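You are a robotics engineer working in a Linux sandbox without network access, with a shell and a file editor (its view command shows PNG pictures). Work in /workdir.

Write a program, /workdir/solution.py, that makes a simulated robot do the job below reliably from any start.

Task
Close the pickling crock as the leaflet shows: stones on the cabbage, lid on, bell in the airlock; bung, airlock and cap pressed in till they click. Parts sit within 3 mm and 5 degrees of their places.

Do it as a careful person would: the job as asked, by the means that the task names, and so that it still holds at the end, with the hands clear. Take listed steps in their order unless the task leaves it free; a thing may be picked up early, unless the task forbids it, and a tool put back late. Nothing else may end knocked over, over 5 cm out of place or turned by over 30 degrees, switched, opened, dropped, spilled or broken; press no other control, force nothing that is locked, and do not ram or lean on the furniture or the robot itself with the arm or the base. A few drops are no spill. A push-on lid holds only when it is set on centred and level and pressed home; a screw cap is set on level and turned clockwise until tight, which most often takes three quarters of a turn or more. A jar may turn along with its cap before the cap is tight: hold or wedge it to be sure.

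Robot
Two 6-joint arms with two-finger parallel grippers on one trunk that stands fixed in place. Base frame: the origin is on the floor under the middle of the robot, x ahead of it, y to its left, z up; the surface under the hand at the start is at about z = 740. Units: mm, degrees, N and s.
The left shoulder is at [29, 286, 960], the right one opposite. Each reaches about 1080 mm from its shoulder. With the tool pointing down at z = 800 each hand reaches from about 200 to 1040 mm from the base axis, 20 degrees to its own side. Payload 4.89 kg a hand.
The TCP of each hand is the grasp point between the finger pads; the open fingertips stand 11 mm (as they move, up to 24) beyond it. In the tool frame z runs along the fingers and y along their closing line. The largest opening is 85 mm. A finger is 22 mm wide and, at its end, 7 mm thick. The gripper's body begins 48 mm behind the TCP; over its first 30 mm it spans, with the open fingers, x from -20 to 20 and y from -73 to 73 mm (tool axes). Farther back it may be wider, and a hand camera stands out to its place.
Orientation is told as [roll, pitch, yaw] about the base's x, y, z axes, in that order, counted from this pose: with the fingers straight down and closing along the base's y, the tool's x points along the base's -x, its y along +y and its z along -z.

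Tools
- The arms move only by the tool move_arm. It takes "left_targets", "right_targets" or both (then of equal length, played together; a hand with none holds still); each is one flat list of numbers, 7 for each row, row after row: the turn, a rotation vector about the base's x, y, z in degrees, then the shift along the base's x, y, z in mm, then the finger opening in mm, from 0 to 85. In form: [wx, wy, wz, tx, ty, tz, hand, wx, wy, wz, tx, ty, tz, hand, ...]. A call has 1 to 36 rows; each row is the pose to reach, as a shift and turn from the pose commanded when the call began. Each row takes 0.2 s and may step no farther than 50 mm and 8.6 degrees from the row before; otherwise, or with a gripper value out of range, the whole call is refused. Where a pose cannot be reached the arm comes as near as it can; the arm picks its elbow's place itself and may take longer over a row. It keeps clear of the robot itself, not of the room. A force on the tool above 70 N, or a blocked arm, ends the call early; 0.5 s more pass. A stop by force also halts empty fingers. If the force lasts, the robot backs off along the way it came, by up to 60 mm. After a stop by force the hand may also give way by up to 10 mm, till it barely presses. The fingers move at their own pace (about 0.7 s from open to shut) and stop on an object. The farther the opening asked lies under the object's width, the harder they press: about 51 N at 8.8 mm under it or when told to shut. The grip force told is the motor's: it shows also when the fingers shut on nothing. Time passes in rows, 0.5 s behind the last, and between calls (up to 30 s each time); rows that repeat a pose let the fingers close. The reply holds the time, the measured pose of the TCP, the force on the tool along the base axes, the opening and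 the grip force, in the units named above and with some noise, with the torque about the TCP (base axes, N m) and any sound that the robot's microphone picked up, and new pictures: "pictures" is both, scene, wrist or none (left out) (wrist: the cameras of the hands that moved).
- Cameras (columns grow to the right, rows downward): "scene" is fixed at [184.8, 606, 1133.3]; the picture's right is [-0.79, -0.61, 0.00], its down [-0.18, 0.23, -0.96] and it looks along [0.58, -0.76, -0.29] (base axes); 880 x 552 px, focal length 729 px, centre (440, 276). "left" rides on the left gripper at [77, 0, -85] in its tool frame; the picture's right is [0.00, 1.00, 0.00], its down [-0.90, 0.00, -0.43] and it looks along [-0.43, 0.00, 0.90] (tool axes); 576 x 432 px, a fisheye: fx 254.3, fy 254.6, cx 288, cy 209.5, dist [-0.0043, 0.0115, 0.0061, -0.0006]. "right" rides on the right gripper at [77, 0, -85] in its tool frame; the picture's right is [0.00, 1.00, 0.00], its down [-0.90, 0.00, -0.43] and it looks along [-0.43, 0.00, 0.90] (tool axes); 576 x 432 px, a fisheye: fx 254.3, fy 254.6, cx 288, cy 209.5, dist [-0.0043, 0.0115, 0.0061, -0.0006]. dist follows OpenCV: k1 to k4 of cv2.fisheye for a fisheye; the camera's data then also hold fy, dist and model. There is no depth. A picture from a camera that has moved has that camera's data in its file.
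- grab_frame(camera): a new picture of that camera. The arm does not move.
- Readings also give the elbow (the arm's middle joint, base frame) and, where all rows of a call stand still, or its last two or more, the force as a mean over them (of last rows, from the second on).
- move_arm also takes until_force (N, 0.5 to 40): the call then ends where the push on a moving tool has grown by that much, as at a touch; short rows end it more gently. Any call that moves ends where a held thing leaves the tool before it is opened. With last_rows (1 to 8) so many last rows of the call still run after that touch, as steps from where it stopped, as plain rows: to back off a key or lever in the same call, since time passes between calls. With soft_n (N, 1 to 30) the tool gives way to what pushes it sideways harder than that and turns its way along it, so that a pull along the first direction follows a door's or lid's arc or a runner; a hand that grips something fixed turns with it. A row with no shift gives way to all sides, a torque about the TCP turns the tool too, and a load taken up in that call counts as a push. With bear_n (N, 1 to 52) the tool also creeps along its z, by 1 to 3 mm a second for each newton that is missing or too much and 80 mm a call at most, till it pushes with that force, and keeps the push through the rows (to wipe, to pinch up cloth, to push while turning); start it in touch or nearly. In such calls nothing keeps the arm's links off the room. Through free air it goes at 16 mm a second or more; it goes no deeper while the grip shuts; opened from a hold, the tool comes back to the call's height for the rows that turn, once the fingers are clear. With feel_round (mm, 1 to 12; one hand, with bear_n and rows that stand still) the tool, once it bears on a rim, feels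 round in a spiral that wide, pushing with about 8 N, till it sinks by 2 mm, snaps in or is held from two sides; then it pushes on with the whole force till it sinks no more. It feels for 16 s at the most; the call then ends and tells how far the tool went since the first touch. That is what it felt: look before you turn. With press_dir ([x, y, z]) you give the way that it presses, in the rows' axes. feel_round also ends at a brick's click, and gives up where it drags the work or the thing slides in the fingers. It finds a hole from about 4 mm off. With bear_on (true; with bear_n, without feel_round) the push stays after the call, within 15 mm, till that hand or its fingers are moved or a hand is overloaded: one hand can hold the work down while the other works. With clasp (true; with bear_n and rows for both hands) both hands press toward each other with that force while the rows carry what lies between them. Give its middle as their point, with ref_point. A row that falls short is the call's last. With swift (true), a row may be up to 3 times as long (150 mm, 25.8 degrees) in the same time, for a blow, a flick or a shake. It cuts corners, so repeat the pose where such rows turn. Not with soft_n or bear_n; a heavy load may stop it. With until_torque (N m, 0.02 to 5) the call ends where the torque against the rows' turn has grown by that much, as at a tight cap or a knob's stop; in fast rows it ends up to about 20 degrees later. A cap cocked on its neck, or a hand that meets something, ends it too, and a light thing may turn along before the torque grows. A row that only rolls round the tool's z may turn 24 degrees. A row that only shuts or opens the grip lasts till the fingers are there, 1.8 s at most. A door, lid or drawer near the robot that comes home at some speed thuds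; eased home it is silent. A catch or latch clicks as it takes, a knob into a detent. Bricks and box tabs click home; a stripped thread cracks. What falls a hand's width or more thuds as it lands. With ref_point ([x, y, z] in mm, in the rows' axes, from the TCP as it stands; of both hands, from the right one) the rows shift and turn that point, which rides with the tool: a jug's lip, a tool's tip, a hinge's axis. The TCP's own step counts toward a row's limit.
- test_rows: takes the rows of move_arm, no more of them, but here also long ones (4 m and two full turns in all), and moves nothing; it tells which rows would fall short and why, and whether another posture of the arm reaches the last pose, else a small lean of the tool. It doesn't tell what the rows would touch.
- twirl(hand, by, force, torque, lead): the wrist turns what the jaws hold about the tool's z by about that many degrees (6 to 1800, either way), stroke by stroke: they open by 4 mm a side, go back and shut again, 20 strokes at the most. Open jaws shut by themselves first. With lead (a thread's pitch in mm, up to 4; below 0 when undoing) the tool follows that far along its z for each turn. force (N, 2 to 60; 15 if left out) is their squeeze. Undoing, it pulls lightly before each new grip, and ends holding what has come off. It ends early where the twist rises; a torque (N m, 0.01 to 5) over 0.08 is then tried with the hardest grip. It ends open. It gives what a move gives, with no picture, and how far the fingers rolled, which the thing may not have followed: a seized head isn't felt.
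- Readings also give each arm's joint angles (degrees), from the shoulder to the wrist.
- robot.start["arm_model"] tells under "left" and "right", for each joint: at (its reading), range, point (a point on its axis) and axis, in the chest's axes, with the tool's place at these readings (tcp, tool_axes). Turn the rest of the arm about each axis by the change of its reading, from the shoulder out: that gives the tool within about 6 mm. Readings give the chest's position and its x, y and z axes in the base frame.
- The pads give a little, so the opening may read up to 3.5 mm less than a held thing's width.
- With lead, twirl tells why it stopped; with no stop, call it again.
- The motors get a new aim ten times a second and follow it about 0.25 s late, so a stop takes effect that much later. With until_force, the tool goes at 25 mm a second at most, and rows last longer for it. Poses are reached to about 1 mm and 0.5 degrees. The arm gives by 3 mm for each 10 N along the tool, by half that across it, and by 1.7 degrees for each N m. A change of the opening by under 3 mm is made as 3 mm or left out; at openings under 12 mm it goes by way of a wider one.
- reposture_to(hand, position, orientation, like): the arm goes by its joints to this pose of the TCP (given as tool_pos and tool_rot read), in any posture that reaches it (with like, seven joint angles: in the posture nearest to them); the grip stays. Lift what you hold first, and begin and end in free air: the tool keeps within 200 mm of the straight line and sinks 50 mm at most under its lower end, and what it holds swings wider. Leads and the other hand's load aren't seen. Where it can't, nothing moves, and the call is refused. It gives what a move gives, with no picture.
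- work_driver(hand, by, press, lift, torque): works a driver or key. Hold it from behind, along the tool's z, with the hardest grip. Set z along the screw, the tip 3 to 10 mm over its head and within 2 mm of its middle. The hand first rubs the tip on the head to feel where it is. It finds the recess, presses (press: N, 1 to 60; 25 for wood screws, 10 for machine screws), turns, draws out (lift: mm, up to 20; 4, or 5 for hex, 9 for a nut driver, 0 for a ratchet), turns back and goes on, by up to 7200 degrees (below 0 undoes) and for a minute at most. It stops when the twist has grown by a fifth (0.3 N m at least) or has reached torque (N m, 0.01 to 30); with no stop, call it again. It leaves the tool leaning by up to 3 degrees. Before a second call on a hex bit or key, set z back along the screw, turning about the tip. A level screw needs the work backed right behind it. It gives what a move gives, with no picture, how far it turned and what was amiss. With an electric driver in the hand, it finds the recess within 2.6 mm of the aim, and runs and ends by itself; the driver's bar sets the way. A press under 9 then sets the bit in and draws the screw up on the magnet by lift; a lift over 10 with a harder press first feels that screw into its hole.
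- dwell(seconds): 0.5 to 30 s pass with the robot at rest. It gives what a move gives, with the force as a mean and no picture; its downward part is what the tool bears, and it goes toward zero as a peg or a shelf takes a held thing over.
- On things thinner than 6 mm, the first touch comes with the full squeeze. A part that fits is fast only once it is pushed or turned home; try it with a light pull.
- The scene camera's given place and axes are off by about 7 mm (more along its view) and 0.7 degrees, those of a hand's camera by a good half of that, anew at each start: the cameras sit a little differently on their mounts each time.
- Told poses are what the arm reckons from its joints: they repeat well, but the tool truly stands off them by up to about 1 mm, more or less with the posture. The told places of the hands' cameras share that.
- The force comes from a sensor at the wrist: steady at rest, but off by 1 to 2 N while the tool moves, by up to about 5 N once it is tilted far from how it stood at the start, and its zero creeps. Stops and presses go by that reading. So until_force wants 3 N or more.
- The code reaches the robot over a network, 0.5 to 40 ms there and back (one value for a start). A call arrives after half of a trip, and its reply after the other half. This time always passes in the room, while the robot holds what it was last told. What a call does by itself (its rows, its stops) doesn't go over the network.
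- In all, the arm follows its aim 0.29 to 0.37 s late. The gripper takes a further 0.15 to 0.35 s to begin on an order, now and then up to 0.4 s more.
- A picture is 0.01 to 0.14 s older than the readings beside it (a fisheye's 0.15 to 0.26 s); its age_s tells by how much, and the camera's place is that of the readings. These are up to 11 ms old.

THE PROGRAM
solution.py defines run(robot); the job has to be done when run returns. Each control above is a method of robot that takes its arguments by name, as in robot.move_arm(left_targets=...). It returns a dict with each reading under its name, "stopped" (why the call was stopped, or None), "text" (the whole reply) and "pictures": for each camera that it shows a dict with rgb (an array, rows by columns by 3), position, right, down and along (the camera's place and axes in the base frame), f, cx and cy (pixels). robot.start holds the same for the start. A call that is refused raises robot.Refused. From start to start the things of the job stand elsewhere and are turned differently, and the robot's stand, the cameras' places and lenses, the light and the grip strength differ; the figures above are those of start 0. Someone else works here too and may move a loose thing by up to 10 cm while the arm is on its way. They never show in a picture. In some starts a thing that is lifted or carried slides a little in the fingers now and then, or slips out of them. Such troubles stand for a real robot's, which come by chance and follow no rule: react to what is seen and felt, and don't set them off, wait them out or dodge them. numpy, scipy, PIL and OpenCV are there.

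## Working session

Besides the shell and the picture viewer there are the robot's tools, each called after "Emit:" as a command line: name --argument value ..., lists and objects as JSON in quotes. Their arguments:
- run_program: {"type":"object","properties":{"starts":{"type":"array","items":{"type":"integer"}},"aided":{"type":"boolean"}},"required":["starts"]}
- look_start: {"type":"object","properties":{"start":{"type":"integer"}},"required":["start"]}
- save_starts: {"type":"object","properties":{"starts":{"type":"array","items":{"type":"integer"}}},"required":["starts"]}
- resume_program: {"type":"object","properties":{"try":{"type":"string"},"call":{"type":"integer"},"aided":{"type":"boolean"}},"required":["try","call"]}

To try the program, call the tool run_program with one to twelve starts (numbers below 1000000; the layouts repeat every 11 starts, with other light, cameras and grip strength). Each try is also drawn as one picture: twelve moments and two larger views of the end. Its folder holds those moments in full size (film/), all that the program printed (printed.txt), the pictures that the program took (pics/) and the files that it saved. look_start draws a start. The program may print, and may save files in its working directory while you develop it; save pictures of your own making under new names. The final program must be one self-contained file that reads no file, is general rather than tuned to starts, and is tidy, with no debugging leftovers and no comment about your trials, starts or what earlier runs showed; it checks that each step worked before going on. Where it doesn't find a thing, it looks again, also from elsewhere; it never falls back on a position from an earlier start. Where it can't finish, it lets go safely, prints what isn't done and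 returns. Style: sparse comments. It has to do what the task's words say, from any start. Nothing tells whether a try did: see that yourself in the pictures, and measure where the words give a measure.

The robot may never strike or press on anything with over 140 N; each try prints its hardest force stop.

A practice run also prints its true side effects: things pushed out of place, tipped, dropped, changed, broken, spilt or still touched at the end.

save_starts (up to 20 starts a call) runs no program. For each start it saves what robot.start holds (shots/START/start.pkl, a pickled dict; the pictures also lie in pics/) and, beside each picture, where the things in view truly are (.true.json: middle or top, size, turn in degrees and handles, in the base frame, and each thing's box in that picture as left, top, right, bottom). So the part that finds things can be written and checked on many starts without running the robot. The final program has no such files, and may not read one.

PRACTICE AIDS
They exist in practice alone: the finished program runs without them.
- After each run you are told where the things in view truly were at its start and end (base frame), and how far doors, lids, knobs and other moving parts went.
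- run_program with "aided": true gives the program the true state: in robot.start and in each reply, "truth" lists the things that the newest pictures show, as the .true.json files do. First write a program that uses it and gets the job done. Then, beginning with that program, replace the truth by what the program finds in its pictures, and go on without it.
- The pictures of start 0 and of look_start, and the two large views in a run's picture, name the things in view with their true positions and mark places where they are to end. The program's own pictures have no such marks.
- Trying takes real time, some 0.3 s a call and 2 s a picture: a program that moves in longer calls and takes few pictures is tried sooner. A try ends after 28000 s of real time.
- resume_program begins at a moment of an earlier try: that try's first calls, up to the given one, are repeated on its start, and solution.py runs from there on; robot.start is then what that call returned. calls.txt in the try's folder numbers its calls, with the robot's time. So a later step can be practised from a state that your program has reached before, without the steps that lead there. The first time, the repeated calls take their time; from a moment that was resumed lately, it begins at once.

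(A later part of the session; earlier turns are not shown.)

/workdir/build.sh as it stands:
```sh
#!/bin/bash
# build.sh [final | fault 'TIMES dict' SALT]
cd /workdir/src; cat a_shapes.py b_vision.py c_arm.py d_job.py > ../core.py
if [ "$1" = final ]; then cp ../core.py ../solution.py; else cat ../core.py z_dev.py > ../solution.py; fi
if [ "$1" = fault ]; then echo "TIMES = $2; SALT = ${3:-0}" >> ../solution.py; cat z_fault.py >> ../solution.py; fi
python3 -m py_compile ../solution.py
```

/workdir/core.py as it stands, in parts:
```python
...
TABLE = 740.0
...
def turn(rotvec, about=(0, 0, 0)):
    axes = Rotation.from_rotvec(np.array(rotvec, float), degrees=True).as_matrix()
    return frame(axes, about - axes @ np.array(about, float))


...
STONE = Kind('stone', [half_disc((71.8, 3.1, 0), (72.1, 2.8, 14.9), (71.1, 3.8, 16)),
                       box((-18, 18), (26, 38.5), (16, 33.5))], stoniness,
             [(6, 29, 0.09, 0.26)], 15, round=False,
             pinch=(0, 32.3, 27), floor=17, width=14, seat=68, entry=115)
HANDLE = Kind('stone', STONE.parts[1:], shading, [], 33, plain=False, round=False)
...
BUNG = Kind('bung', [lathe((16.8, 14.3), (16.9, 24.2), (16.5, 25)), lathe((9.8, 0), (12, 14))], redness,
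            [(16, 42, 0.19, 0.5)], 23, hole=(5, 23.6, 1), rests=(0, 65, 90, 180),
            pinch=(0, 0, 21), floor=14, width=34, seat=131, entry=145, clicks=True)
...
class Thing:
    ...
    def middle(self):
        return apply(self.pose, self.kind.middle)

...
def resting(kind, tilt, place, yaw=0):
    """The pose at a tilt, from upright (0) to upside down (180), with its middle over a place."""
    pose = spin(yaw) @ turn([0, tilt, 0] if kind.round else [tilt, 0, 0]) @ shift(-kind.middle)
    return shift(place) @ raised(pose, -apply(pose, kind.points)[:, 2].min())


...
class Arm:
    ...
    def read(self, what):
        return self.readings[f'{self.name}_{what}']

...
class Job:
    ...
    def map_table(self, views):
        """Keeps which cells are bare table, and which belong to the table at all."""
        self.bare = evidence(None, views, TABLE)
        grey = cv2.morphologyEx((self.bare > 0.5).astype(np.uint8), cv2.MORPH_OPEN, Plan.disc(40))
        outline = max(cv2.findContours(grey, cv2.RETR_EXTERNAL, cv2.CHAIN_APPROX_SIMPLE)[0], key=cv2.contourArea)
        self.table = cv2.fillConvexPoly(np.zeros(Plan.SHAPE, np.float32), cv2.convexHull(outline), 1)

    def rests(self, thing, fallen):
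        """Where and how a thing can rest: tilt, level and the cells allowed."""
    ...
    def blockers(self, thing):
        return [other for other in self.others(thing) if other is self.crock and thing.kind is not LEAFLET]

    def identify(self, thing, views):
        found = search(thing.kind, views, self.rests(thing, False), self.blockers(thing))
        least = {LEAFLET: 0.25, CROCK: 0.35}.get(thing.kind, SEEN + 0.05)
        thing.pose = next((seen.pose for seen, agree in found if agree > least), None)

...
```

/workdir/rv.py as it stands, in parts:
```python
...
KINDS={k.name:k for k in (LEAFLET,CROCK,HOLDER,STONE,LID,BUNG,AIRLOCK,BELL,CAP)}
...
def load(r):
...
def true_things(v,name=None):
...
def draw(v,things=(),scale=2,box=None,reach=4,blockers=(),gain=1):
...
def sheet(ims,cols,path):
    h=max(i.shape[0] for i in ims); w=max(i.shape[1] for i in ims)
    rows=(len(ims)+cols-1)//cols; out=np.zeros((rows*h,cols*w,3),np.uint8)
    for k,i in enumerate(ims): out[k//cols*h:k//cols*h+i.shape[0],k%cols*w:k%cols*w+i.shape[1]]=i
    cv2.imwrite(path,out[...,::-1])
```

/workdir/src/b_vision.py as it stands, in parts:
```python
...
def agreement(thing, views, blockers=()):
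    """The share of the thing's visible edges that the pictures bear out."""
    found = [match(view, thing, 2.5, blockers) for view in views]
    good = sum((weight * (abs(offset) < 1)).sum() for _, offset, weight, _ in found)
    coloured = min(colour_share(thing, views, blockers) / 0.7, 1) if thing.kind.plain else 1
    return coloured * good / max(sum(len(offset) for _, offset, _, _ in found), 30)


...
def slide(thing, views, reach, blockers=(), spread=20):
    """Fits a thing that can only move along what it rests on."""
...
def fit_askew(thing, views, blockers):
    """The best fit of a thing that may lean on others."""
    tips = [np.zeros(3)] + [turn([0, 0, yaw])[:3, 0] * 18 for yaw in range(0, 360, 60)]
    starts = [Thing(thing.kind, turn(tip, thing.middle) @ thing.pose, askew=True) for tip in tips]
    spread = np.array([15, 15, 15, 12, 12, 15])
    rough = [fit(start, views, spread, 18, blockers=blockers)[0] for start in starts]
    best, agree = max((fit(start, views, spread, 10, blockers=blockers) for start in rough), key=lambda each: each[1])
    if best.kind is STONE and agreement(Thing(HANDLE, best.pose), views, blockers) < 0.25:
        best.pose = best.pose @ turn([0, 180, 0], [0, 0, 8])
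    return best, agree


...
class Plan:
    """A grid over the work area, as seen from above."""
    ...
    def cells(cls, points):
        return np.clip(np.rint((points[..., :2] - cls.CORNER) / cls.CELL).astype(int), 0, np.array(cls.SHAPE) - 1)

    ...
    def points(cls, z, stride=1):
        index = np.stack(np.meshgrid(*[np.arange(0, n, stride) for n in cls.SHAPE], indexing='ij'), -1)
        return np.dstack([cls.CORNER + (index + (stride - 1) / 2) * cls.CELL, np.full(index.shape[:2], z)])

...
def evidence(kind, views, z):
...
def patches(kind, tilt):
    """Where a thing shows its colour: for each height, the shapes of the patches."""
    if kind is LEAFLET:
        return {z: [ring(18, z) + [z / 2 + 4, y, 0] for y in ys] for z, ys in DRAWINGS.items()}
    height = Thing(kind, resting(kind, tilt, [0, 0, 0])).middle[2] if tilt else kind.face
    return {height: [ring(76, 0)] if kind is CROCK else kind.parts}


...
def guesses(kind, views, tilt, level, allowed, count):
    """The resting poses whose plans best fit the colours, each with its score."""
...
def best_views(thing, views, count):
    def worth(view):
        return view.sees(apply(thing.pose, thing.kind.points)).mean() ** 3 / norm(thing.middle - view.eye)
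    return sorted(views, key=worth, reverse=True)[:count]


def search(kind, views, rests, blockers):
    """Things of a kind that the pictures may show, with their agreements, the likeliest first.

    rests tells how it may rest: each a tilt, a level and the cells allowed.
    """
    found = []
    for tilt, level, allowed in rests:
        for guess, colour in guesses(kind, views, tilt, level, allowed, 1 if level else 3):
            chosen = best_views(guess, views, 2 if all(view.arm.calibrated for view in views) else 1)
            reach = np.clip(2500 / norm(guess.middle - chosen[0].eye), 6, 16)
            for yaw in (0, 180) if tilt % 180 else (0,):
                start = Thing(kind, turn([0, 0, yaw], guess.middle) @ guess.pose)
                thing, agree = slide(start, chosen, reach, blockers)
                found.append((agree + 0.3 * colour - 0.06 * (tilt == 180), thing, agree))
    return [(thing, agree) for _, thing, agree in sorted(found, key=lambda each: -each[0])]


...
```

```bash
cd /workdir && python3 - <<'E'
p='src/b_vision.py'; s=open(p).read()
s=s.replace("""    if best.kind is STONE and agreement(Thing(HANDLE, best.pose), views, blockers) < 0.25:
        best.pose = best.pose @ turn([0, 180, 0], [0, 0, 8])
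""","""    if best.kind is STONE:
        handle = max(agreement(Thing(HANDLE, best.pose), [view], blockers) for view in views)
        if handle < (0.42 if best.tilt > 22 else 0.25):
            best.pose = best.pose @ turn([0, 180, 0], [0, 0, 8])
""")
open(p,'w').write(s)
E
./build.sh; grep -h -E "examine.*bung" runs/0[123]*/log.txt | grep -v " T0" | cut -c1-150; grep -n -E "bung|Trying" runs/031_start59/log.txt | cut -c1-170 | head -70
```

```text
143 242.0 examine at [ 665. -185.]: bung [563.6, -82.1, 754.5] t65.0 err [-0.4, -0.1, 0.5] T66 q0.99  (4.8s)
149 257.0 examine at [564. -82.]: bung [563.8, -81.9, 753.6] t64.8 err [-0.2, 0.1, -0.4] T66 q1.00 ASKEW (7.8s)
169 318.8 examine at [ 611. -212.]: bung [626.6, -199.5, 752.5] t180.0 err [-0.4, 0.5, -0.5] T180 q0.90  (5.2s)
191 370.7 examine at [534. 104.]: bung [519.4, 94.2, 753.3] t66.2 err [-0.6, 0.2, -0.7] T66 q0.96 ASKEW (8.0s)
142 254.6 examine at [ 747. -187.]: bung [665.9, -199.2, 752.5] t180.0 q0.90  (4.9s)
148 269.8 examine at [ 666. -199.]: bung [666.6, -198.9, 752.5] t180.0 q0.99  (5.1s)
169 319.4 examine at [554. -76.]: bung [536.0, -93.2, 753.4] t67.0 err [-0.0, -0.2, -0.6] T66 q0.93 ASKEW (7.2s)
162 294.6 examine at [ 784. -245.]: bung [773.7, -302.7, 754.5] t65.0 err [-0.3, 0.3, 0.5] T66 q0.94  (5.3s)
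169 319.4 examine at [ 693. -346.]: bung [675.7, -375.8, 753.9] t66.0 err [-0.3, 0.2, -0.1] T66 q1.00 ASKEW (7.5s)
193 355.3 examine at [695. -39.]: bung [726.2, -24.6, 752.5] t180.0 err [0.2, -0.6, -0.5] T180 q0.88  (5.3s)
218 411.2 examine at [ 518. -116.]: bung [517.7, -116.6, 753.4] t66.4 err [-0.3, 0.4, -0.6] T66 q1.00 ASKEW (7.4s)
234 442.6 examine at [ 569. -113.]: bung [518.8, -117.8, 754.2] t66.6 err [-0.2, 0.2, 0.2] T66 q0.99 ASKEW (7.4s)
145 246.6 examine at [ 780. -260.]: bung [636.6, -159.5, 754.5] t65.0 err [-0.4, -0.5, 0.5] T66 q0.46  (7.0s)
151 263.7 examine at [ 637. -160.]: bung [637.0, -159.4, 754.5] t65.0 err [-0.0, -0.4, 0.5] T66 q0.99  (4.7s)
187 336.9 examine at [ 775. -394.]: bung [772.4, -508.7, 752.5] t180.0 q0.94  (6.0s)
193 353.8 examine at [ 772. -509.]: bung [772.9, -508.4, 752.5] t180.0 q0.98  (6.2s)
150 279.9 examine at [ 611. -212.]: bung [611.8, -215.9, 752.5] t53.8 err [0.8, 0.1, -1.5] T66 q0.77 ASKEW (9.4s)
157 295.2 examine at [ 719. -206.]: bung [726.7, -191.9, 752.5] t180.0 err [-0.3, 1.1, -0.5] T180 q0.94  (6.5s)
182 366.9 examine at [504.  14.]: bung [479.5, 23.2, 754.7] t67.2 err [-0.5, 0.2, 0.7] T66 q0.92 ASKEW (9.8s)
143 266.2 examine at [ 785. -245.]: bung [769.0, -244.6, 754.5] t65.0 err [-0.0, -0.6, 0.5] T66 q0.99  (6.1s)
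190 377.2 examine at [ 803. -239.]: bung [780.1, -118.7, 753.8] t45.7 err [0.1, 0.3, -0.2] T66 q0.76 ASKEW (10.2s)
196 397.8 examine at [ 780. -119.]: bung [782.6, -120.6, 756.9] t90.0 err [2.6, -1.6, 2.9] T66 q0.67  (9.2s)
210 431.4 examine at [ 782. -119.]: bung [782.6, -119.7, 756.9] t90.0 err [2.6, -0.7, 2.9] T66 q0.61  (10.0s)
223 479.3 examine at [ 783. -120.]: bung [782.8, -119.8, 756.9] t90.0 err [2.8, -0.8, 2.9] T66 q0.65  (9.2s)
236 524.6 examine at [ 783. -120.]: bung [782.2, -119.8, 756.9] t90.0 err [2.2, -0.8, 2.9] T66 q0.63  (9.2s)
260 592.9 examine at [494.   3.]: bung [505.5, 14.2, 752.5] t180.0 err [-1.5, 0.2, -0.5] T180 q0.99  (6.5s)
287 661.2 examine at [485.  -3.]: bung [484.4, -3.4, 754.5] t65.0 err [-0.6, -0.4, 0.5] T66 q0.96  (6.3s)
175 335.0 examine at [ 768. -101.]: bung [543.4, 95.8, 754.5] t65.0 err [5.4, -2.2, 0.5] T66 q0.38  (9.2s)
182 357.9 examine at [543.  96.]: bung [536.8, 98.2, 754.5] t65.0 err [-1.2, 0.2, 0.5] T66 q0.93  (6.3s)
15: 31  53.7 identify bung [645.6, -297.2, 752.5] t0.0 err [-0.4, -0.2, 0.5] T0 q0.82 
24:Trying again: the right arm let the held thing go.
29:Trying again: the stone had to be pushed clear.
39:Trying again: the stone did not stay where it was put.
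58:Trying again: the right arm let the held thing go.
83:Trying again: the right arm let the held thing go.
97:173 351.5 plan bung pick [-0.0, -0.0, -0.0] right final cost 0.0 open 56 place [837.0, -227.0, 910.0] [0.0, 0.0, 0.0] 
98:175 354.3 refresh True bung [645.3, -296.6, 752.5] t0.0 err [-0.7, 0.4, 0.5] T0 q[0.98] 
99:177 356.2 refresh True bung [645.5, -296.7, 752.5] t0.0 err [-0.5, 0.3, 0.5] T0 q[0.97] 
102:180 362.9 INJECTED bung row 6 [ 803. -239.  915.]
103:Trying again: the right arm let the held thing go.
105:184 367.9 seen_in_seat False bung [802.8, -239.0, 914.6] t0.1 err [22.8, -120.0, 160.6] T66 q[0.23] 
106:190 377.2 examine at [ 803. -239.]: bung [780.1, -118.7, 753.8] t45.7 err [0.1, 0.3, -0.2] T66 q0.76 ASKEW (10.2s)
107:196 397.8 examine at [ 780. -119.]: bung [782.6, -120.6, 756.9] t90.0 err [2.6, -1.6, 2.9] T66 q0.67  (9.2s)
108:196 397.8 plan bung pick [0.0, 40.0, 140.0] right final cost 4.5 open 56 place [826.0, -227.0, 911.0] [-0.0, -50.0, -0.0] 
109:198 411.1 refresh True bung [782.2, -119.4, 756.9] t90.0 err [2.2, -0.4, 2.9] T66 q[0.46] 
110:201 415.0 refresh False bung [782.2, -119.4, 756.9] t90.0 err [2.2, -0.4, 2.9] T66 q[0.4] 
111:Trying again: the bung is not between the fingers.
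113:210 431.4 examine at [ 782. -119.]: bung [782.6, -119.7, 756.9] t90.0 err [2.6, -0.7, 2.9] T66 q0.61  (10.0s)
114:210 431.4 plan bung pick [0.0, -38.0, -46.0] left RELAY cost 5.1 open 56 place [514.0, -12.0, 779.0] [0.0, 52.0, -30.0] (11.3s)
115:213 460.9 refresh False bung [782.6, -119.7, 756.9] t90.0 err [2.6, -0.7, 2.9] T66 q[0.44] 
116:Trying again: the bung is not where it was.
118:223 479.3 examine at [ 783. -120.]: bung [782.8, -119.8, 756.9] t90.0 err [2.8, -0.8, 2.9] T66 q0.65  (9.2s)
119:223 479.3 plan bung pick [-0.0, -38.0, -43.0] left RELAY cost 5.0 open 56 place [514.0, -12.0, 779.0] [0.0, 52.0, -30.0] (9.4s)
120:226 506.2 refresh False bung [782.8, -119.8, 756.9] t90.0 err [2.8, -0.8, 2.9] T66 q[0.41] 
121:Trying again: the bung is not where it was.
123:236 524.6 examine at [ 783. -120.]: bung [782.2, -119.8, 756.9] t90.0 err [2.2, -0.8, 2.9] T66 q0.63  (9.2s)
124:236 524.6 plan bung pick [0.0, -38.0, -47.0] left RELAY cost 5.1 open 56 place [514.0, -12.0, 779.0] [-0.0, 52.0, -30.0] (10.0s)
125:239 552.1 refresh True bung [787.3, -121.7, 756.9] t90.0 err [7.3, -2.7, 2.9] T66 q[0.47] 
126:242 556.1 refresh True bung [785.1, -120.8, 756.9] t90.0 err [5.1, -1.8, 2.9] T66 q[0.55] 
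128:Trying again: the bung does not show between the fingers.
131:253 578.7 seen_in_seat False bung [493.7, 3.3, 755.1] t0.1 err [-13.3, -10.7, 2.1] T180 q[0.23] 
132:260 592.9 examine at [494.   3.]: bung [505.5, 14.2, 752.5] t180.0 err [-1.5, 0.2, -0.5] T180 q0.99  (6.5s)
133:260 592.9 plan bung pick [0.0, 55.0, 30.0] right RELAY cost 6.5 open 56 place [483.0, -2.0, 770.0] [0.0, -35.0, 30.0] (14.4s)
134:263 621.1 refresh True bung [506.6, 13.9, 752.5] t180.0 err [-0.4, -0.1, -0.5] T180 q[0.93] 
135:265 623.6 refresh True bung [506.4, 13.6, 752.5] t180.0 err [-0.6, -0.4, -0.5] T180 q[0.97] 
137:268 630.0 check_hold bung [500.6, 7.9, 779.1] t102.6 err [7.6, 3.9, -2.9] T90 q[0.08, 0.05] w23.7 
139:273 637.7 refresh True bung [482.0, -3.7, 756.9] t90.0 err [-3.0, -0.7, 2.9] T66 q[0.63] 
140:273 637.7 plan bung pick [-0.0, 55.0, 23.0] right final cost 1.9 open 56 place [830.0, -227.0, 913.0] [0.0, -35.0, 0.0] 
141:275 642.6 refresh True bung [484.5, -2.7, 756.9] t90.0 err [-0.5, 0.3, 2.9] T66 q[0.47] 
142:278 646.6 refresh False bung [484.5, -2.7, 756.9] t90.0 err [-0.5, 0.3, 2.9] T66 q[0.34] 
143:Trying again: the bung is not between the fingers.
145:287 661.2 examine at [485.  -3.]: bung [484.4, -3.4, 754.5] t65.0 err [-0.6, -0.4, 0.5] T66 q0.96  (6.3s)
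146:287 661.2 plan bung pick [0.0, 30.0, 30.0] right final cost 1.7 open 56 place [831.0, -227.0, 913.0] [0.0, -35.0, -0.0] 
147:289 671.3 refresh True bung [484.3, -3.1, 754.5] t65.0 err [-0.7, -0.1, 0.5] T66 q[0.94] 
148:291 674.0 refresh True bung [484.2, -3.0, 754.5] t65.0 err [-0.8, 0.0, 0.5] T66 q[0.94] 
150:294 680.4 check_hold bung [836.1, -227.8, 903.9] t2.9 err [-0.9, 0.2, 0.9] T1 q[0.82, 0.98] w32.6 
152:296 681.5 check_hold bung [837.1, -226.5, 905.1] t0.3 err [-0.9, 0.5, 0.1] T1 q[0.89, 0.93] w33.9 
157:311 701.6 seen_in_seat True bung [838.4, -226.9, 883.5] t0.0 err [0.4, 0.1, -1.5] T0 q[0.73] 
167:Trying again: the right arm let the held thing go.
185:Trying again: the bell is not where it was.
197:Trying again: the right arm let the held thing go.
204:Trying again: the bell had to be pushed clear.
234:Trying again: the right arm let the held thing go.
```

```bash
cd /workdir && python3 - <<'E'
p='src/b_vision.py'; s=open(p).read()
s=s.replace("""            for yaw in (0, 180) if tilt % 180 else (0,):""","""            for yaw in range(0, 360, 60 if kind is BUNG else 180) if tilt % 180 else (0,):""")
open(p,'w').write(s)
E
./build.sh; cat state.py; cat > t_bung.py <<'E'
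from rv import *
import time
d='runs/031_start59'; V,log,st=load(d)
for n in (190,196,210,223,236):
    views=[V[i] for i in sorted(V) if i<=n][-3:]; bl=[t for v in views for t in true_things(v,'crock')][:1]
    al=np.ones(Plan.SHAPE,np.float32)*(norm(Plan.points(0)[...,:2]-[780,-119],axis=-1)<150)
    t0=time.time(); f=search(BUNG,views,[(t,0,al) for t in BUNG.rests],bl)
    print(n,'%.1fs'%(time.time()-t0),[(t.middle.round().tolist(),round(t.tilt),round(float(q),2)) for t,q in f[:4]])
E
python3 t_bung.py
```

```text
"""job state at the plan calls of a recorded run, rebuilt from its log"""
from rv import *
def state(d,n):
    d='runs/'+d; V,log,st=load(d)
    class R: start=st
    job=Job(R); views=[V[k] for k in sorted(V)[:6]]; job.map_table(views)
    for th in job.things: job.identify(th,views)
    txt=[l for l in open(d+'/log.txt') if l[:3].strip().isdigit() and int(l[:3])<=n]
    for th in job.steps[:sum('inspect True' in l for l in txt)]: th.pose=job.seats(th)[0]; th.done=True
    th=next(t for t in job.steps if not t.done)
    vs=[V[k] for k in sorted(V) if k<=n][-3:]; it=iter(vs); job.look_at=lambda *a: next(it)
    m=re.search(r'examine at \[ *(\S+) +(\S+)\]',[l for l in txt if 'examine' in l][-1])
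    seen,q=job.examine(th,np.array([float(m[1]),float(m[2]),760]),job.rests(th,True),0); th.pose,th.askew=seen.pose,seen.askew
    return job,th
if __name__=='__main__':
  import io,contextlib
  for d,n in [('018_start29',215),('018_start29',231),('018_start34',237),('018_start34',253),('017_start25',266),('018_start32',57),('018_start32',112),('017_start23',55)]:
    with contextlib.redirect_stdout(io.StringIO()): job,th=state(d,n)
    pickle.dump(([(t.kind.name,t.pose,t.done,t.askew) for t in job.things],job.table,job.bare,job.things.index(th)),open('v/state_%s_%d.pkl'%(d,n),'wb'))
    print(d,n,th.kind.name,th.middle.round(),round(th.tilt),round(heading(th.pose[:3,2])))
190 2.5s [([780.0, -119.0, 754.0], 65, 0.89), ([780.0, -120.0, 757.0], 90, 0.71), ([782.0, -118.0, 757.0], 90, 0.61), ([782.0, -121.0, 757.0], 90, 0.6)]
196 2.6s [([780.0, -119.0, 754.0], 65, 0.94), ([783.0, -121.0, 757.0], 90, 0.68), ([781.0, -118.0, 757.0], 90, 0.61), ([780.0, -120.0, 757.0], 90, 0.59)]
210 2.1s [([780.0, -119.0, 754.0], 65, 1.0), ([780.0, -119.0, 757.0], 90, 0.75), ([783.0, -120.0, 757.0], 90, 0.64), ([782.0, -118.0, 757.0], 90, 0.57)]
223 2.2s [([780.0, -119.0, 754.0], 65, 0.99), ([780.0, -119.0, 757.0], 90, 0.73), ([783.0, -120.0, 757.0], 90, 0.66), ([782.0, -118.0, 757.0], 90, 0.56)]
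236 2.2s [([780.0, -119.0, 754.0], 65, 0.96), ([779.0, -119.0, 757.0], 90, 0.79), ([782.0, -118.0, 757.0], 90, 0.67), ([782.0, -120.0, 757.0], 90, 0.64)]
```

Emit:
run_program --starts '[133,9,109,118,120,127,134,3]' --aided true

```text
start 133: the program ran to its end; ended at 459 s after 235 calls; force stops 0; side effects: none; picture: runs/035_start133/film.png
truly, at the start (base frame, mm): pickling crock middle [545.0, -83.0, 797.0], turned -55.0 degrees; pickling stone middle [649.0, 189.0, 757.0], turned 100.0 degrees; pickling stone middle [863.0, -26.0, 757.0], turned 167.0 degrees; oak lid middle [804.0, -285.0, 759.0], turned 175.0 degrees; float bell middle [892.0, -118.0, 766.0], turned 81.0 degrees; bored bung middle [667.0, -320.0, 752.0], turned 177.0 degrees; airlock middle [878.0, 315.0, 758.0], turned 97.0 degrees; airlock cap middle [952.0, -449.0, 746.0], turned -131.0 degrees; airlock holder middle [790.0, 300.0, 754.0], turned -90.0 degrees
truly, at the end (base frame, mm): pickling crock middle [545.0, -83.0, 797.0], turned -55.0 degrees; oak lid middle [545.0, -83.0, 866.0], turned -165.0 degrees; float bell middle [545.0, -83.0, 926.0], turned 88.0 degrees; bored bung middle [545.0, -83.0, 884.0], turned -165.0 degrees; airlock middle [545.0, -83.0, 916.0], turned 150.0 degrees; airlock cap middle [545.0, -83.0, 956.0], turned -99.0 degrees
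The crock is closed.

start 9: the program ran to its end; ended at 527 s after 259 calls; force stops 0; side effects: none; picture: runs/035_start9/film.png
truly, at the start (base frame, mm): pickling crock middle [792.0, -235.0, 797.0], turned -90.0 degrees; pickling stone middle [586.0, -145.0, 757.0], turned 163.0 degrees; pickling stone middle [965.0, 115.0, 757.0], turned -60.0 degrees; oak lid middle [783.0, -435.0, 759.0], turned -89.0 degrees; float bell middle [891.0, -592.0, 766.0], turned -4.0 degrees; bored bung middle [639.0, -246.0, 752.0], turned -14.0 degrees; airlock middle [774.0, 22.0, 758.0], turned 74.0 degrees; airlock cap middle [761.0, -720.0, 746.0], turned 174.0 degrees; airlock holder middle [790.0, 150.0, 754.0], turned -90.0 degrees
truly, at the end (base frame, mm): pickling crock middle [792.0, -235.0, 797.0], turned -90.0 degrees; oak lid middle [792.0, -234.0, 866.0], turned -73.0 degrees; float bell middle [792.0, -234.0, 926.0], turned 35.0 degrees; bored bung middle [792.0, -234.0, 884.0], turned -13.0 degrees; airlock middle [792.0, -234.0, 916.0], turned 143.0 degrees; airlock cap middle [792.0, -234.0, 956.0], turned -157.0 degrees
Trying again: the stone is not where it was.
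202 428.4    !! stopped in row 7 (right hand): the held thing left the tool; the commanded pose is now the measured one []
Trying again: the right arm stopped in row 7 (right hand): the held thing left the tool; the commanded pose is now the measured one.
The crock is closed.

start 109: the program ran to its end; ended at 279 s after 156 calls; force stops 0; side effects: none; picture: runs/035_start109/film.png
truly, at the start (base frame, mm): pickling crock middle [822.0, -129.0, 797.0], turned -76.0 degrees; pickling stone middle [617.0, 87.0, 757.0], turned -98.0 degrees; pickling stone middle [758.0, 95.0, 757.0], turned -131.0 degrees; oak lid middle [895.0, -363.0, 759.0], turned 99.0 degrees; float bell middle [904.0, -527.0, 766.0], turned -11.0 degrees; bored bung middle [641.0, -101.0, 752.0], turned -60.0 degrees; airlock middle [886.0, 51.0, 758.0], turned 56.0 degrees; airlock cap middle [637.0, -395.0, 746.0], turned 173.0 degrees
truly, at the end (base frame, mm): pickling crock middle [822.0, -129.0, 797.0], turned -76.0 degrees; oak lid middle [821.0, -130.0, 866.0], turned 114.0 degrees; float bell middle [822.0, -130.0, 926.0], turned 21.0 degrees; bored bung middle [821.0, -130.0, 884.0], turned -58.0 degrees; airlock middle [821.0, -130.0, 916.0], turned 166.0 degrees; airlock cap middle [821.0, -130.0, 956.0], turned -157.0 degrees
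The crock is closed.

start 118: the program ran to its end; ended at 320 s after 175 calls; force stops 0; side effects: none; picture: runs/035_start118/film.png
truly, at the start (base frame, mm): pickling crock middle [856.0, -311.0, 797.0], turned 0.0 degrees; pickling stone middle [664.0, 122.0, 757.0], turned 116.0 degrees; pickling stone middle [868.0, -50.0, 757.0], turned 102.0 degrees; oak lid middle [551.0, -290.0, 759.0], turned 161.0 degrees; float bell middle [778.0, 66.0, 766.0], turned 56.0 degrees; bored bung middle [589.0, -133.0, 752.0], turned 26.0 degrees; airlock middle [646.0, 285.0, 758.0], turned 124.0 degrees; airlock cap middle [880.0, -466.0, 746.0], turned 116.0 degrees
truly, at the end (base frame, mm): pickling crock middle [856.0, -311.0, 797.0], turned 0.0 degrees; oak lid middle [855.0, -311.0, 866.0], turned 161.0 degrees; float bell middle [854.0, -311.0, 926.0], turned 26.0 degrees; bored bung middle [855.0, -311.0, 884.0], turned 10.0 degrees; airlock middle [855.0, -311.0, 916.0], turned 135.0 degrees; airlock cap middle [855.0, -311.0, 956.0], turned 41.0 degrees
Trying again: the stone is not where it was.
The crock is closed.

start 120: the program ran to its end; ended at 323 s after 185 calls; force stops 0; side effects: none; picture: runs/035_start120/film.png
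truly, at the start (base frame, mm): pickling crock middle [822.0, -129.0, 797.0], turned -75.0 degrees; pickling stone middle [617.0, 87.0, 757.0], turned -98.0 degrees; pickling stone middle [758.0, 95.0, 757.0], turned -131.0 degrees; oak lid middle [895.0, -362.0, 759.0], turned 99.0 degrees; float bell middle [904.0, -527.0, 766.0], turned -11.0 degrees; bored bung middle [641.0, -101.0, 752.0], turned -60.0 degrees; airlock middle [886.0, 52.0, 758.0], turned 56.0 degrees; airlock cap middle [637.0, -395.0, 746.0], turned 173.0 degrees
truly, at the end (base frame, mm): pickling crock middle [822.0, -128.0, 797.0], turned -75.0 degrees; oak lid middle [823.0, -129.0, 866.0], turned 114.0 degrees; float bell middle [824.0, -129.0, 926.0], turned 22.0 degrees; bored bung middle [823.0, -129.0, 884.0], turned -57.0 degrees; airlock middle [823.0, -129.0, 916.0], turned 166.0 degrees; airlock cap middle [823.0, -129.0, 956.0], turned -156.0 degrees
Trying again: the stone is not where it was.
The crock is closed.

start 127: the program ran to its end; ended at 306 s after 169 calls; force stops 0; side effects: none; picture: runs/035_start127/film.png
truly, at the start (base frame, mm): pickling crock middle [827.0, -86.0, 797.0], turned -177.0 degrees; pickling stone middle [589.0, 36.0, 757.0], turned -173.0 degrees; pickling stone middle [845.0, 112.0, 757.0], turned -152.0 degrees; oak lid middle [783.0, -323.0, 759.0], turned -65.0 degrees; float bell middle [695.0, -173.0, 766.0], turned -95.0 degrees; bored bung middle [695.0, -116.0, 752.0], turned -97.0 degrees; airlock middle [899.0, 240.0, 758.0], turned -38.0 degrees; airlock cap middle [662.0, -525.0, 746.0], turned -7.0 degrees; airlock holder middle [790.0, 250.0, 754.0], turned -90.0 degrees
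truly, at the end (base frame, mm): pickling crock middle [827.0, -86.0, 797.0], turned -177.0 degrees; oak lid middle [827.0, -87.0, 866.0], turned -51.0 degrees; float bell middle [828.0, -87.0, 926.0], turned -93.0 degrees; bored bung middle [827.0, -87.0, 884.0], turned -112.0 degrees; airlock middle [827.0, -87.0, 916.0], turned 161.0 degrees; airlock cap middle [827.0, -87.0, 956.0], turned 28.0 degrees
The crock is closed.

start 134: the program ran to its end; ended at 318 s after 176 calls; force stops 0; side effects: none; picture: runs/035_start134/film.png
truly, at the start (base frame, mm): pickling crock middle [818.0, -131.0, 797.0], turned -4.0 degrees; pickling stone middle [766.0, 195.0, 757.0], turned 180.0 degrees; pickling stone middle [937.0, 268.0, 757.0], turned -86.0 degrees; oak lid middle [768.0, -402.0, 759.0], turned 90.0 degrees; float bell middle [502.0, -274.0, 766.0], turned -122.0 degrees; bored bung middle [558.0, -330.0, 752.0], turned -141.0 degrees; airlock middle [754.0, 63.0, 758.0], turned -90.0 degrees; airlock cap middle [674.0, -242.0, 746.0], turned 146.0 degrees; airlock holder middle [790.0, 300.0, 754.0], turned -90.0 degrees
truly, at the end (base frame, mm): pickling crock middle [818.0, -131.0, 797.0], turned -4.0 degrees; oak lid middle [819.0, -131.0, 866.0], turned 123.0 degrees; float bell middle [819.0, -132.0, 926.0], turned -105.0 degrees; bored bung middle [819.0, -131.0, 884.0], turned -129.0 degrees; airlock middle [819.0, -131.0, 916.0], turned 159.0 degrees; airlock cap middle [819.0, -131.0, 956.0], turned 160.0 degrees
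Trying again: the lid is not where it was.
The crock is closed.

start 3: the program ran to its end; ended at 336 s after 192 calls; force stops 0; side effects: none; picture: runs/035_start3/film.png
truly, at the start (base frame, mm): pickling crock middle [878.0, -140.0, 797.0], turned 97.0 degrees; pickling stone middle [582.0, -25.0, 757.0], turned 122.0 degrees; pickling stone middle [815.0, 50.0, 757.0], turned 16.0 degrees; oak lid middle [873.0, -377.0, 759.0], turned -68.0 degrees; float bell middle [689.0, -234.0, 766.0], turned 30.0 degrees; bored bung middle [717.0, -322.0, 752.0], turned -107.0 degrees; airlock middle [857.0, 175.0, 758.0], turned 1.0 degrees; airlock cap middle [978.0, -563.0, 746.0], turned 112.0 degrees; airlock holder middle [840.0, 250.0, 754.0], turned -90.0 degrees
truly, at the end (base frame, mm): pickling crock middle [878.0, -140.0, 797.0], turned 97.0 degrees; oak lid middle [878.0, -140.0, 866.0], turned -57.0 degrees; float bell middle [878.0, -139.0, 926.0], turned 45.0 degrees; bored bung middle [878.0, -140.0, 884.0], turned -93.0 degrees; airlock middle [878.0, -140.0, 916.0], turned 140.0 degrees; airlock cap middle [878.0, -140.0, 956.0], turned 142.0 degrees
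The crock is closed.
```

```bash
cd /workdir && for s in 133 9; do echo == $s; grep -E "identify|examine|tell_ends|calibrate|Trying|False" runs/035_start$s/log.txt | cut -c1-150 | tail -n +7; done; for s in 118 120 134; do echo == $s; grep -E -B1 -A3 "Trying" runs/035_start$s/log.txt | cut -c1-150; done
```

```text
== 133
 22  39.9 calibrate right [ 4.3 -2.   4.9] [-0.12 -0.1  -0.35] 
 31  56.8 calibrate left [-5.5 -1.9  1.7] [-0.15  0.02 -0.52] 
 31  56.8 identify leaflet [1049.6, -128.9, 872.0] t0.0 q0.47 (3.0s)
 31  56.8 identify crock [545.3, -82.3, 797.0] t0.0 err [0.3, 0.7, 0.0] T0 q0.92 
 31  56.8 identify lid [804.3, -284.9, 759.0] t0.0 err [0.3, 0.1, 0.0] T0 q0.82 
 31  56.8 identify stone [649.2, 190.1, 756.7] t0.0 err [0.2, 1.1, -0.3] T0 dyaw 0.3 q0.78 
 31  56.8 identify none q0.00 
 31  56.8 identify holder [790.6, 301.0, 753.8] t0.0 err [0.6, 1.0, -0.1] T0 q0.99 
 31  56.8 identify bung [666.4, -320.0, 752.5] t0.0 err [-0.6, -0.0, 0.5] T0 q0.83 
 31  56.8 identify airlock [879.7, 316.7, 758.1] t90.0 err [1.7, 1.7, 0.1] T90 q0.66 (1.7s)
 31  56.8 identify none q0.00 
 31  56.8 identify cap [952.0, -449.6, 746.0] t0.0 err [-0.0, -0.6, 0.0] T0 q0.92 
 51 101.8 examine at [646. 188.]: stone [648.5, 188.1, 771.7] t0.0 err [-0.5, -0.9, 14.7] T0 dyaw 3.5 q0.47  (7.4s)
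 58 122.2 examine at [862. -30.]: stone [863.5, -26.2, 756.7] t0.0 err [0.5, -0.2, -0.3] T0 dyaw 0.0 q0.95  (4.7s)
 79 173.5 examine at [810. 213.]: bell [827.3, -201.0, 770.1] t90.0 err [-64.7, -83.0, 4.1] T0 q0.36  (9.5s)
 86 195.6 examine at [ 827. -201.]: bell [892.6, -118.9, 766.0] t0.0 err [0.6, -0.9, -0.0] T0 q0.96  (9.0s)
 92 215.2 examine at [ 893. -119.]: bell [892.5, -118.6, 766.0] t0.0 err [0.5, -0.6, -0.0] T0 q0.96  (8.9s)
 94 227.3 tell_ends bell [891.7, -119.0, 766.0] t0.0 err [-0.3, -1.0, -0.0] T0 
149 316.0 press False F[0.4 0.7 0.2] z911.4 
202 404.6 lower False F[-0.7 -0.8  0.7] foot-seat 25.0 
== 9
 22  38.9 calibrate right [-2.4 -5.4  0.5] [ 0.2   0.24 -0.18] 
 31  56.4 calibrate left [ 0.8  0.5 -1.1] [-0.04  0.06  0.17] 
 31  56.4 identify leaflet [1041.4, -234.4, 872.0] t0.0 q0.50 (2.8s)
 31  56.4 identify crock [792.9, -234.2, 797.0] t0.0 err [0.9, 0.8, 0.0] T0 q0.92 
 31  56.4 identify lid [784.1, -435.1, 759.0] t0.0 err [1.1, -0.1, 0.0] T0 q0.87 
 31  56.4 identify stone [587.3, -143.8, 756.8] t0.0 err [1.3, 1.2, -0.2] T0 dyaw 0.5 q0.74 
 31  56.4 identify stone [965.8, 117.1, 756.8] t0.0 err [0.8, 2.1, -0.2] T0 dyaw 0.1 q0.75 
 31  56.4 identify holder [790.9, 152.1, 753.8] t0.0 err [0.9, 2.1, -0.1] T0 q0.96 
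 31  56.4 identify bung [639.4, -244.8, 752.5] t0.0 err [0.4, 1.2, 0.5] T0 q0.92 
 31  56.4 identify none q0.00 
 31  56.4 identify bell [892.2, -592.7, 766.0] t0.0 err [1.2, -0.7, -0.0] T0 q0.74 
 31  56.4 identify cap [762.5, -720.0, 746.0] t0.0 err [1.5, -0.0, 0.0] T0 q0.95 
 50 106.1 examine at [1130.  403.]: airlock [1130.8, 405.1, 758.1] t90.0 err [356.8, 383.1, 0.1] T90 q0.32  (10.1s)
 56 124.5 examine at [ 996. -411.]: airlock [625.1, -175.5, 758.1] t90.0 err [-148.9, -197.5, 0.1] T90 q0.17  (8.9s)
 62 144.8 examine at [1140. -830.]: airlock [1139.1, -843.8, 758.1] t90.0 err [365.1, -865.8, 0.1] T90 q0.33  (9.8s)
 69 167.8 examine at [ 802. -183.]: airlock [803.3, -235.8, 915.9] t0.0 err [29.3, -257.8, 157.9] T90 q0.35  (10.9s)
102 245.8 examine at [775.  22.]: airlock [774.8, 21.6, 758.1] t90.0 err [0.8, -0.4, 0.1] T90 q0.69  (11.0s)
105 263.5 refresh False stone [587.3, -143.8, 756.8] t0.0 err [-28.7, -46.8, -0.2] T0 dyaw 2.5 q[0.01] 
Trying again: the stone is not where it was.
114 276.0 examine at [ 587. -144.]: stone [617.2, -96.2, 756.8] t0.0 err [1.2, 0.8, -0.2] T0 dyaw -0.1 q0.83  (4.7s)
Trying again: the right arm stopped in row 7 (right hand): the held thing left the tool; the commanded pose is now the measured one.
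206 434.4 seen_in_seat False bell [858.6, -472.0, 810.5] t0.3 err [21.6, 59.0, 58.5] T90 q[0.18] 
212 444.0 examine at [ 859. -472.]: bell [837.1, -530.6, 752.1] t90.0 err [0.1, 0.4, 0.1] T90 q0.97  (5.8s)
214 452.6 tell_ends bell [838.4, -530.6, 752.1] t90.0 err [1.4, 0.4, 0.1] T90 
235 490.4 lower False F[-0.4  0.1  1.2] foot-seat 19.5 
== 118
 46  96.3 refresh False stone [664.3, 121.2, 756.7] t0.0 err [49.3, 44.2, -0.3] T0 dyaw -0.7 q[0.01] 
Trying again: the stone is not where it was.
 49 101.5 refresh True crock [855.3, -310.5, 797.0] t0.0 err [-0.7, 0.5, 0.0] T0 q[0.86] 
 49 101.5 seen_in_seat True stone [854.8, -272.4, 824.8] t0.0 err [-1.2, -0.4, -0.2] T0 dyaw -1.6 q[0.92] 
 56 114.8 examine at [664. 121.]: stone [615.7, 77.0, 756.8] t0.0 err [0.7, -0.0, -0.2] T0 dyaw 0.1 q0.98  (4.8s)
== 120
 49  98.6 refresh False stone [618.4, 84.7, 756.7] t0.0 err [-7.6, -57.3, -0.3] T0 dyaw -3.7 q[0.19] 
Trying again: the stone is not where it was.
 52 105.0 refresh True crock [821.4, -127.8, 797.0] t0.0 err [-0.6, 1.2, 0.0] T0 q[0.98] 
 52 105.0 seen_in_seat True stone [831.6, -163.8, 824.8] t0.0 err [-0.4, 1.2, -0.2] T0 dyaw 0.5 q[0.98] 
 59 118.8 examine at [618.  85.]: stone [626.4, 142.5, 756.8] t0.0 err [0.4, 0.5, -0.2] T0 dyaw 0.5 q0.99  (4.9s)
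== 134
 63 122.3 refresh False lid [767.6, -401.7, 759.0] t0.0 err [-64.4, -10.7, 0.0] T0 q[0.01] 
Trying again: the lid is not where it was.
 70 132.9 examine at [ 768. -402.]: lid [831.4, -390.3, 759.0] t0.0 err [-0.6, 0.7, 0.0] T0 q0.99  (1.9s)
 70 132.9 plan lid pick [0.0, -0.0, -15.0] right final cost 0.0 open 68 place [818.0, -131.0, 890.0] [0.0, 0.0, 15.0] 
 72 137.4 refresh True crock [818.1, -130.5, 797.0] t0.0 err [0.1, 0.5, 0.0] T0 q[0.93] 
```

```bash
cd /workdir && for f in runs/035*/log.txt runs/034_start{60,64,125,19}/log.txt; do echo $f $(grep -E "refresh True|seen_in_seat True|check_hold" $f | python3 -c "
import sys,re
out=[]
for l in sys.stdin:
    q=max(eval(re.search(r'q(\[.*?\])',l)[1])); w=l.split()
    if q<0.66: out.append('%s:%s:%s:%.2f'%(w[0],w[2][:4],w[3] if w[2]=='check_hold' else w[4],q))
print(' '.join(out))"); done
```

```text
runs/035_start109/log.txt 130:chec:bell:0.61
runs/035_start118/log.txt
runs/035_start120/log.txt
runs/035_start127/log.txt
runs/035_start133/log.txt
runs/035_start134/log.txt 39:chec:stone:0.53
runs/035_start3/log.txt 157:chec:bell:0.64
runs/035_start9/log.txt 131:refr:stone:0.58 136:chec:stone:0.34
runs/034_start60/log.txt 95:refr:lid:0.61 95:seen:bung:0.62 111:refr:airlock:0.57 117:chec:airlock:0.25 120:chec:airlock:0.33
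runs/034_start64/log.txt
runs/034_start125/log.txt
runs/034_start19/log.txt
```

```bash
cd /workdir && cat > t_air.py <<'E'
from rv import *
ims=[]
for a in sys.argv[1:]:
    d,k,x,y=a.split(':'); V,log,st=load('runs/'+d); views=[V[j] for j in sorted(V)[:6]]; kind=KINDS[k]; P=np.array([float(x),float(y)])
    class R: start=st
    job=Job(R); job.map_table(views)
    for th in job.things:
        if th.kind is not kind: job.identify(th,views)
    th=next(t for t in job.things if t.kind is kind); tilt,level,allowed=job.rests(th,False)[0]
    g=guesses(kind,views,tilt,level,allowed,10)
    for t,s in g:
        ch=best_views(t,views,2); reach=np.clip(2500/norm(t.middle-ch[0].eye),6,16)
        qs=[slide(Thing(kind,turn([0,0,yaw],t.middle)@t.pose),ch,reach,job.blockers(th))[1] for yaw in (0,180)]
        print(d,t.middle[:2].round(),'%.2f'%s,np.round(qs,2),'<--'*int(norm(t.middle[:2]-P)<30))
    c=evidence(kind,views,TABLE+list(patches(kind,tilt))[0])
    im=(np.dstack([c,c,c*0.7+0.3*allowed])*255).astype(np.uint8)
    cv2.circle(im,tuple(Plan.cells(P)[::-1].tolist()),25,(255,0,0)); ims.append(im[::-1,::-1][:400,100:700].copy())
    for v in best_views(Thing(kind,resting(kind,tilt,[*P,TABLE])),views,2): ims.append(draw(v,[],1))
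sheet(ims,3,'v/a.png')
E
python3 t_air.py 035_start9:airlock:774:22 035_start133:bell:892:-118 | grep -v identify
```

```text
035_start9 [1140. -828.] 0.68 [0.24 0.22] 
035_start9 [1135.  408.] 0.67 [0.19 0.22] 
035_start9 [1102.  412.] 0.64 [0.24 0.22] 
035_start9 [ 995. -412.] 0.62 [0.27 0.14] 
035_start9 [1110. -830.] 0.59 [0.24 0.26] 
035_start9 [1165.  405.] 0.56 [0.2  0.26] 
035_start9 [442. 402.] 0.56 [0.18 0.25] 
035_start9 [1170. -822.] 0.55 [0.23 0.25] 
035_start9 [ 750. -835.] 0.55 [0.39 0.38] 
035_start9 [412. 395.] 0.52 [0.12 0.22] 
035_start133 [858. 340.] 0.65 [0.36 0.36] 
035_start133 [428. -78.] 0.64 [0.04 0.04] 
035_start133 [468. 130.] 0.64 [0.03 0.03] 
035_start133 [1120.  538.] 0.63 [0.15 0.15] 
035_start133 [ 892. -120.] 0.61 [0.92 0.92] <--
035_start133 [ 522. -688.] 0.59 [0.18 0.18] 
035_start133 [1120. -662.] 0.58 [0.17 0.17] 
035_start133 [ 455. -182.] 0.57 [0.08 0.08] 
035_start133 [860. 310.] 0.53 [0.32 0.32] 
035_start133 [1060. -668.] 0.53 [0.13 0.13] 
```

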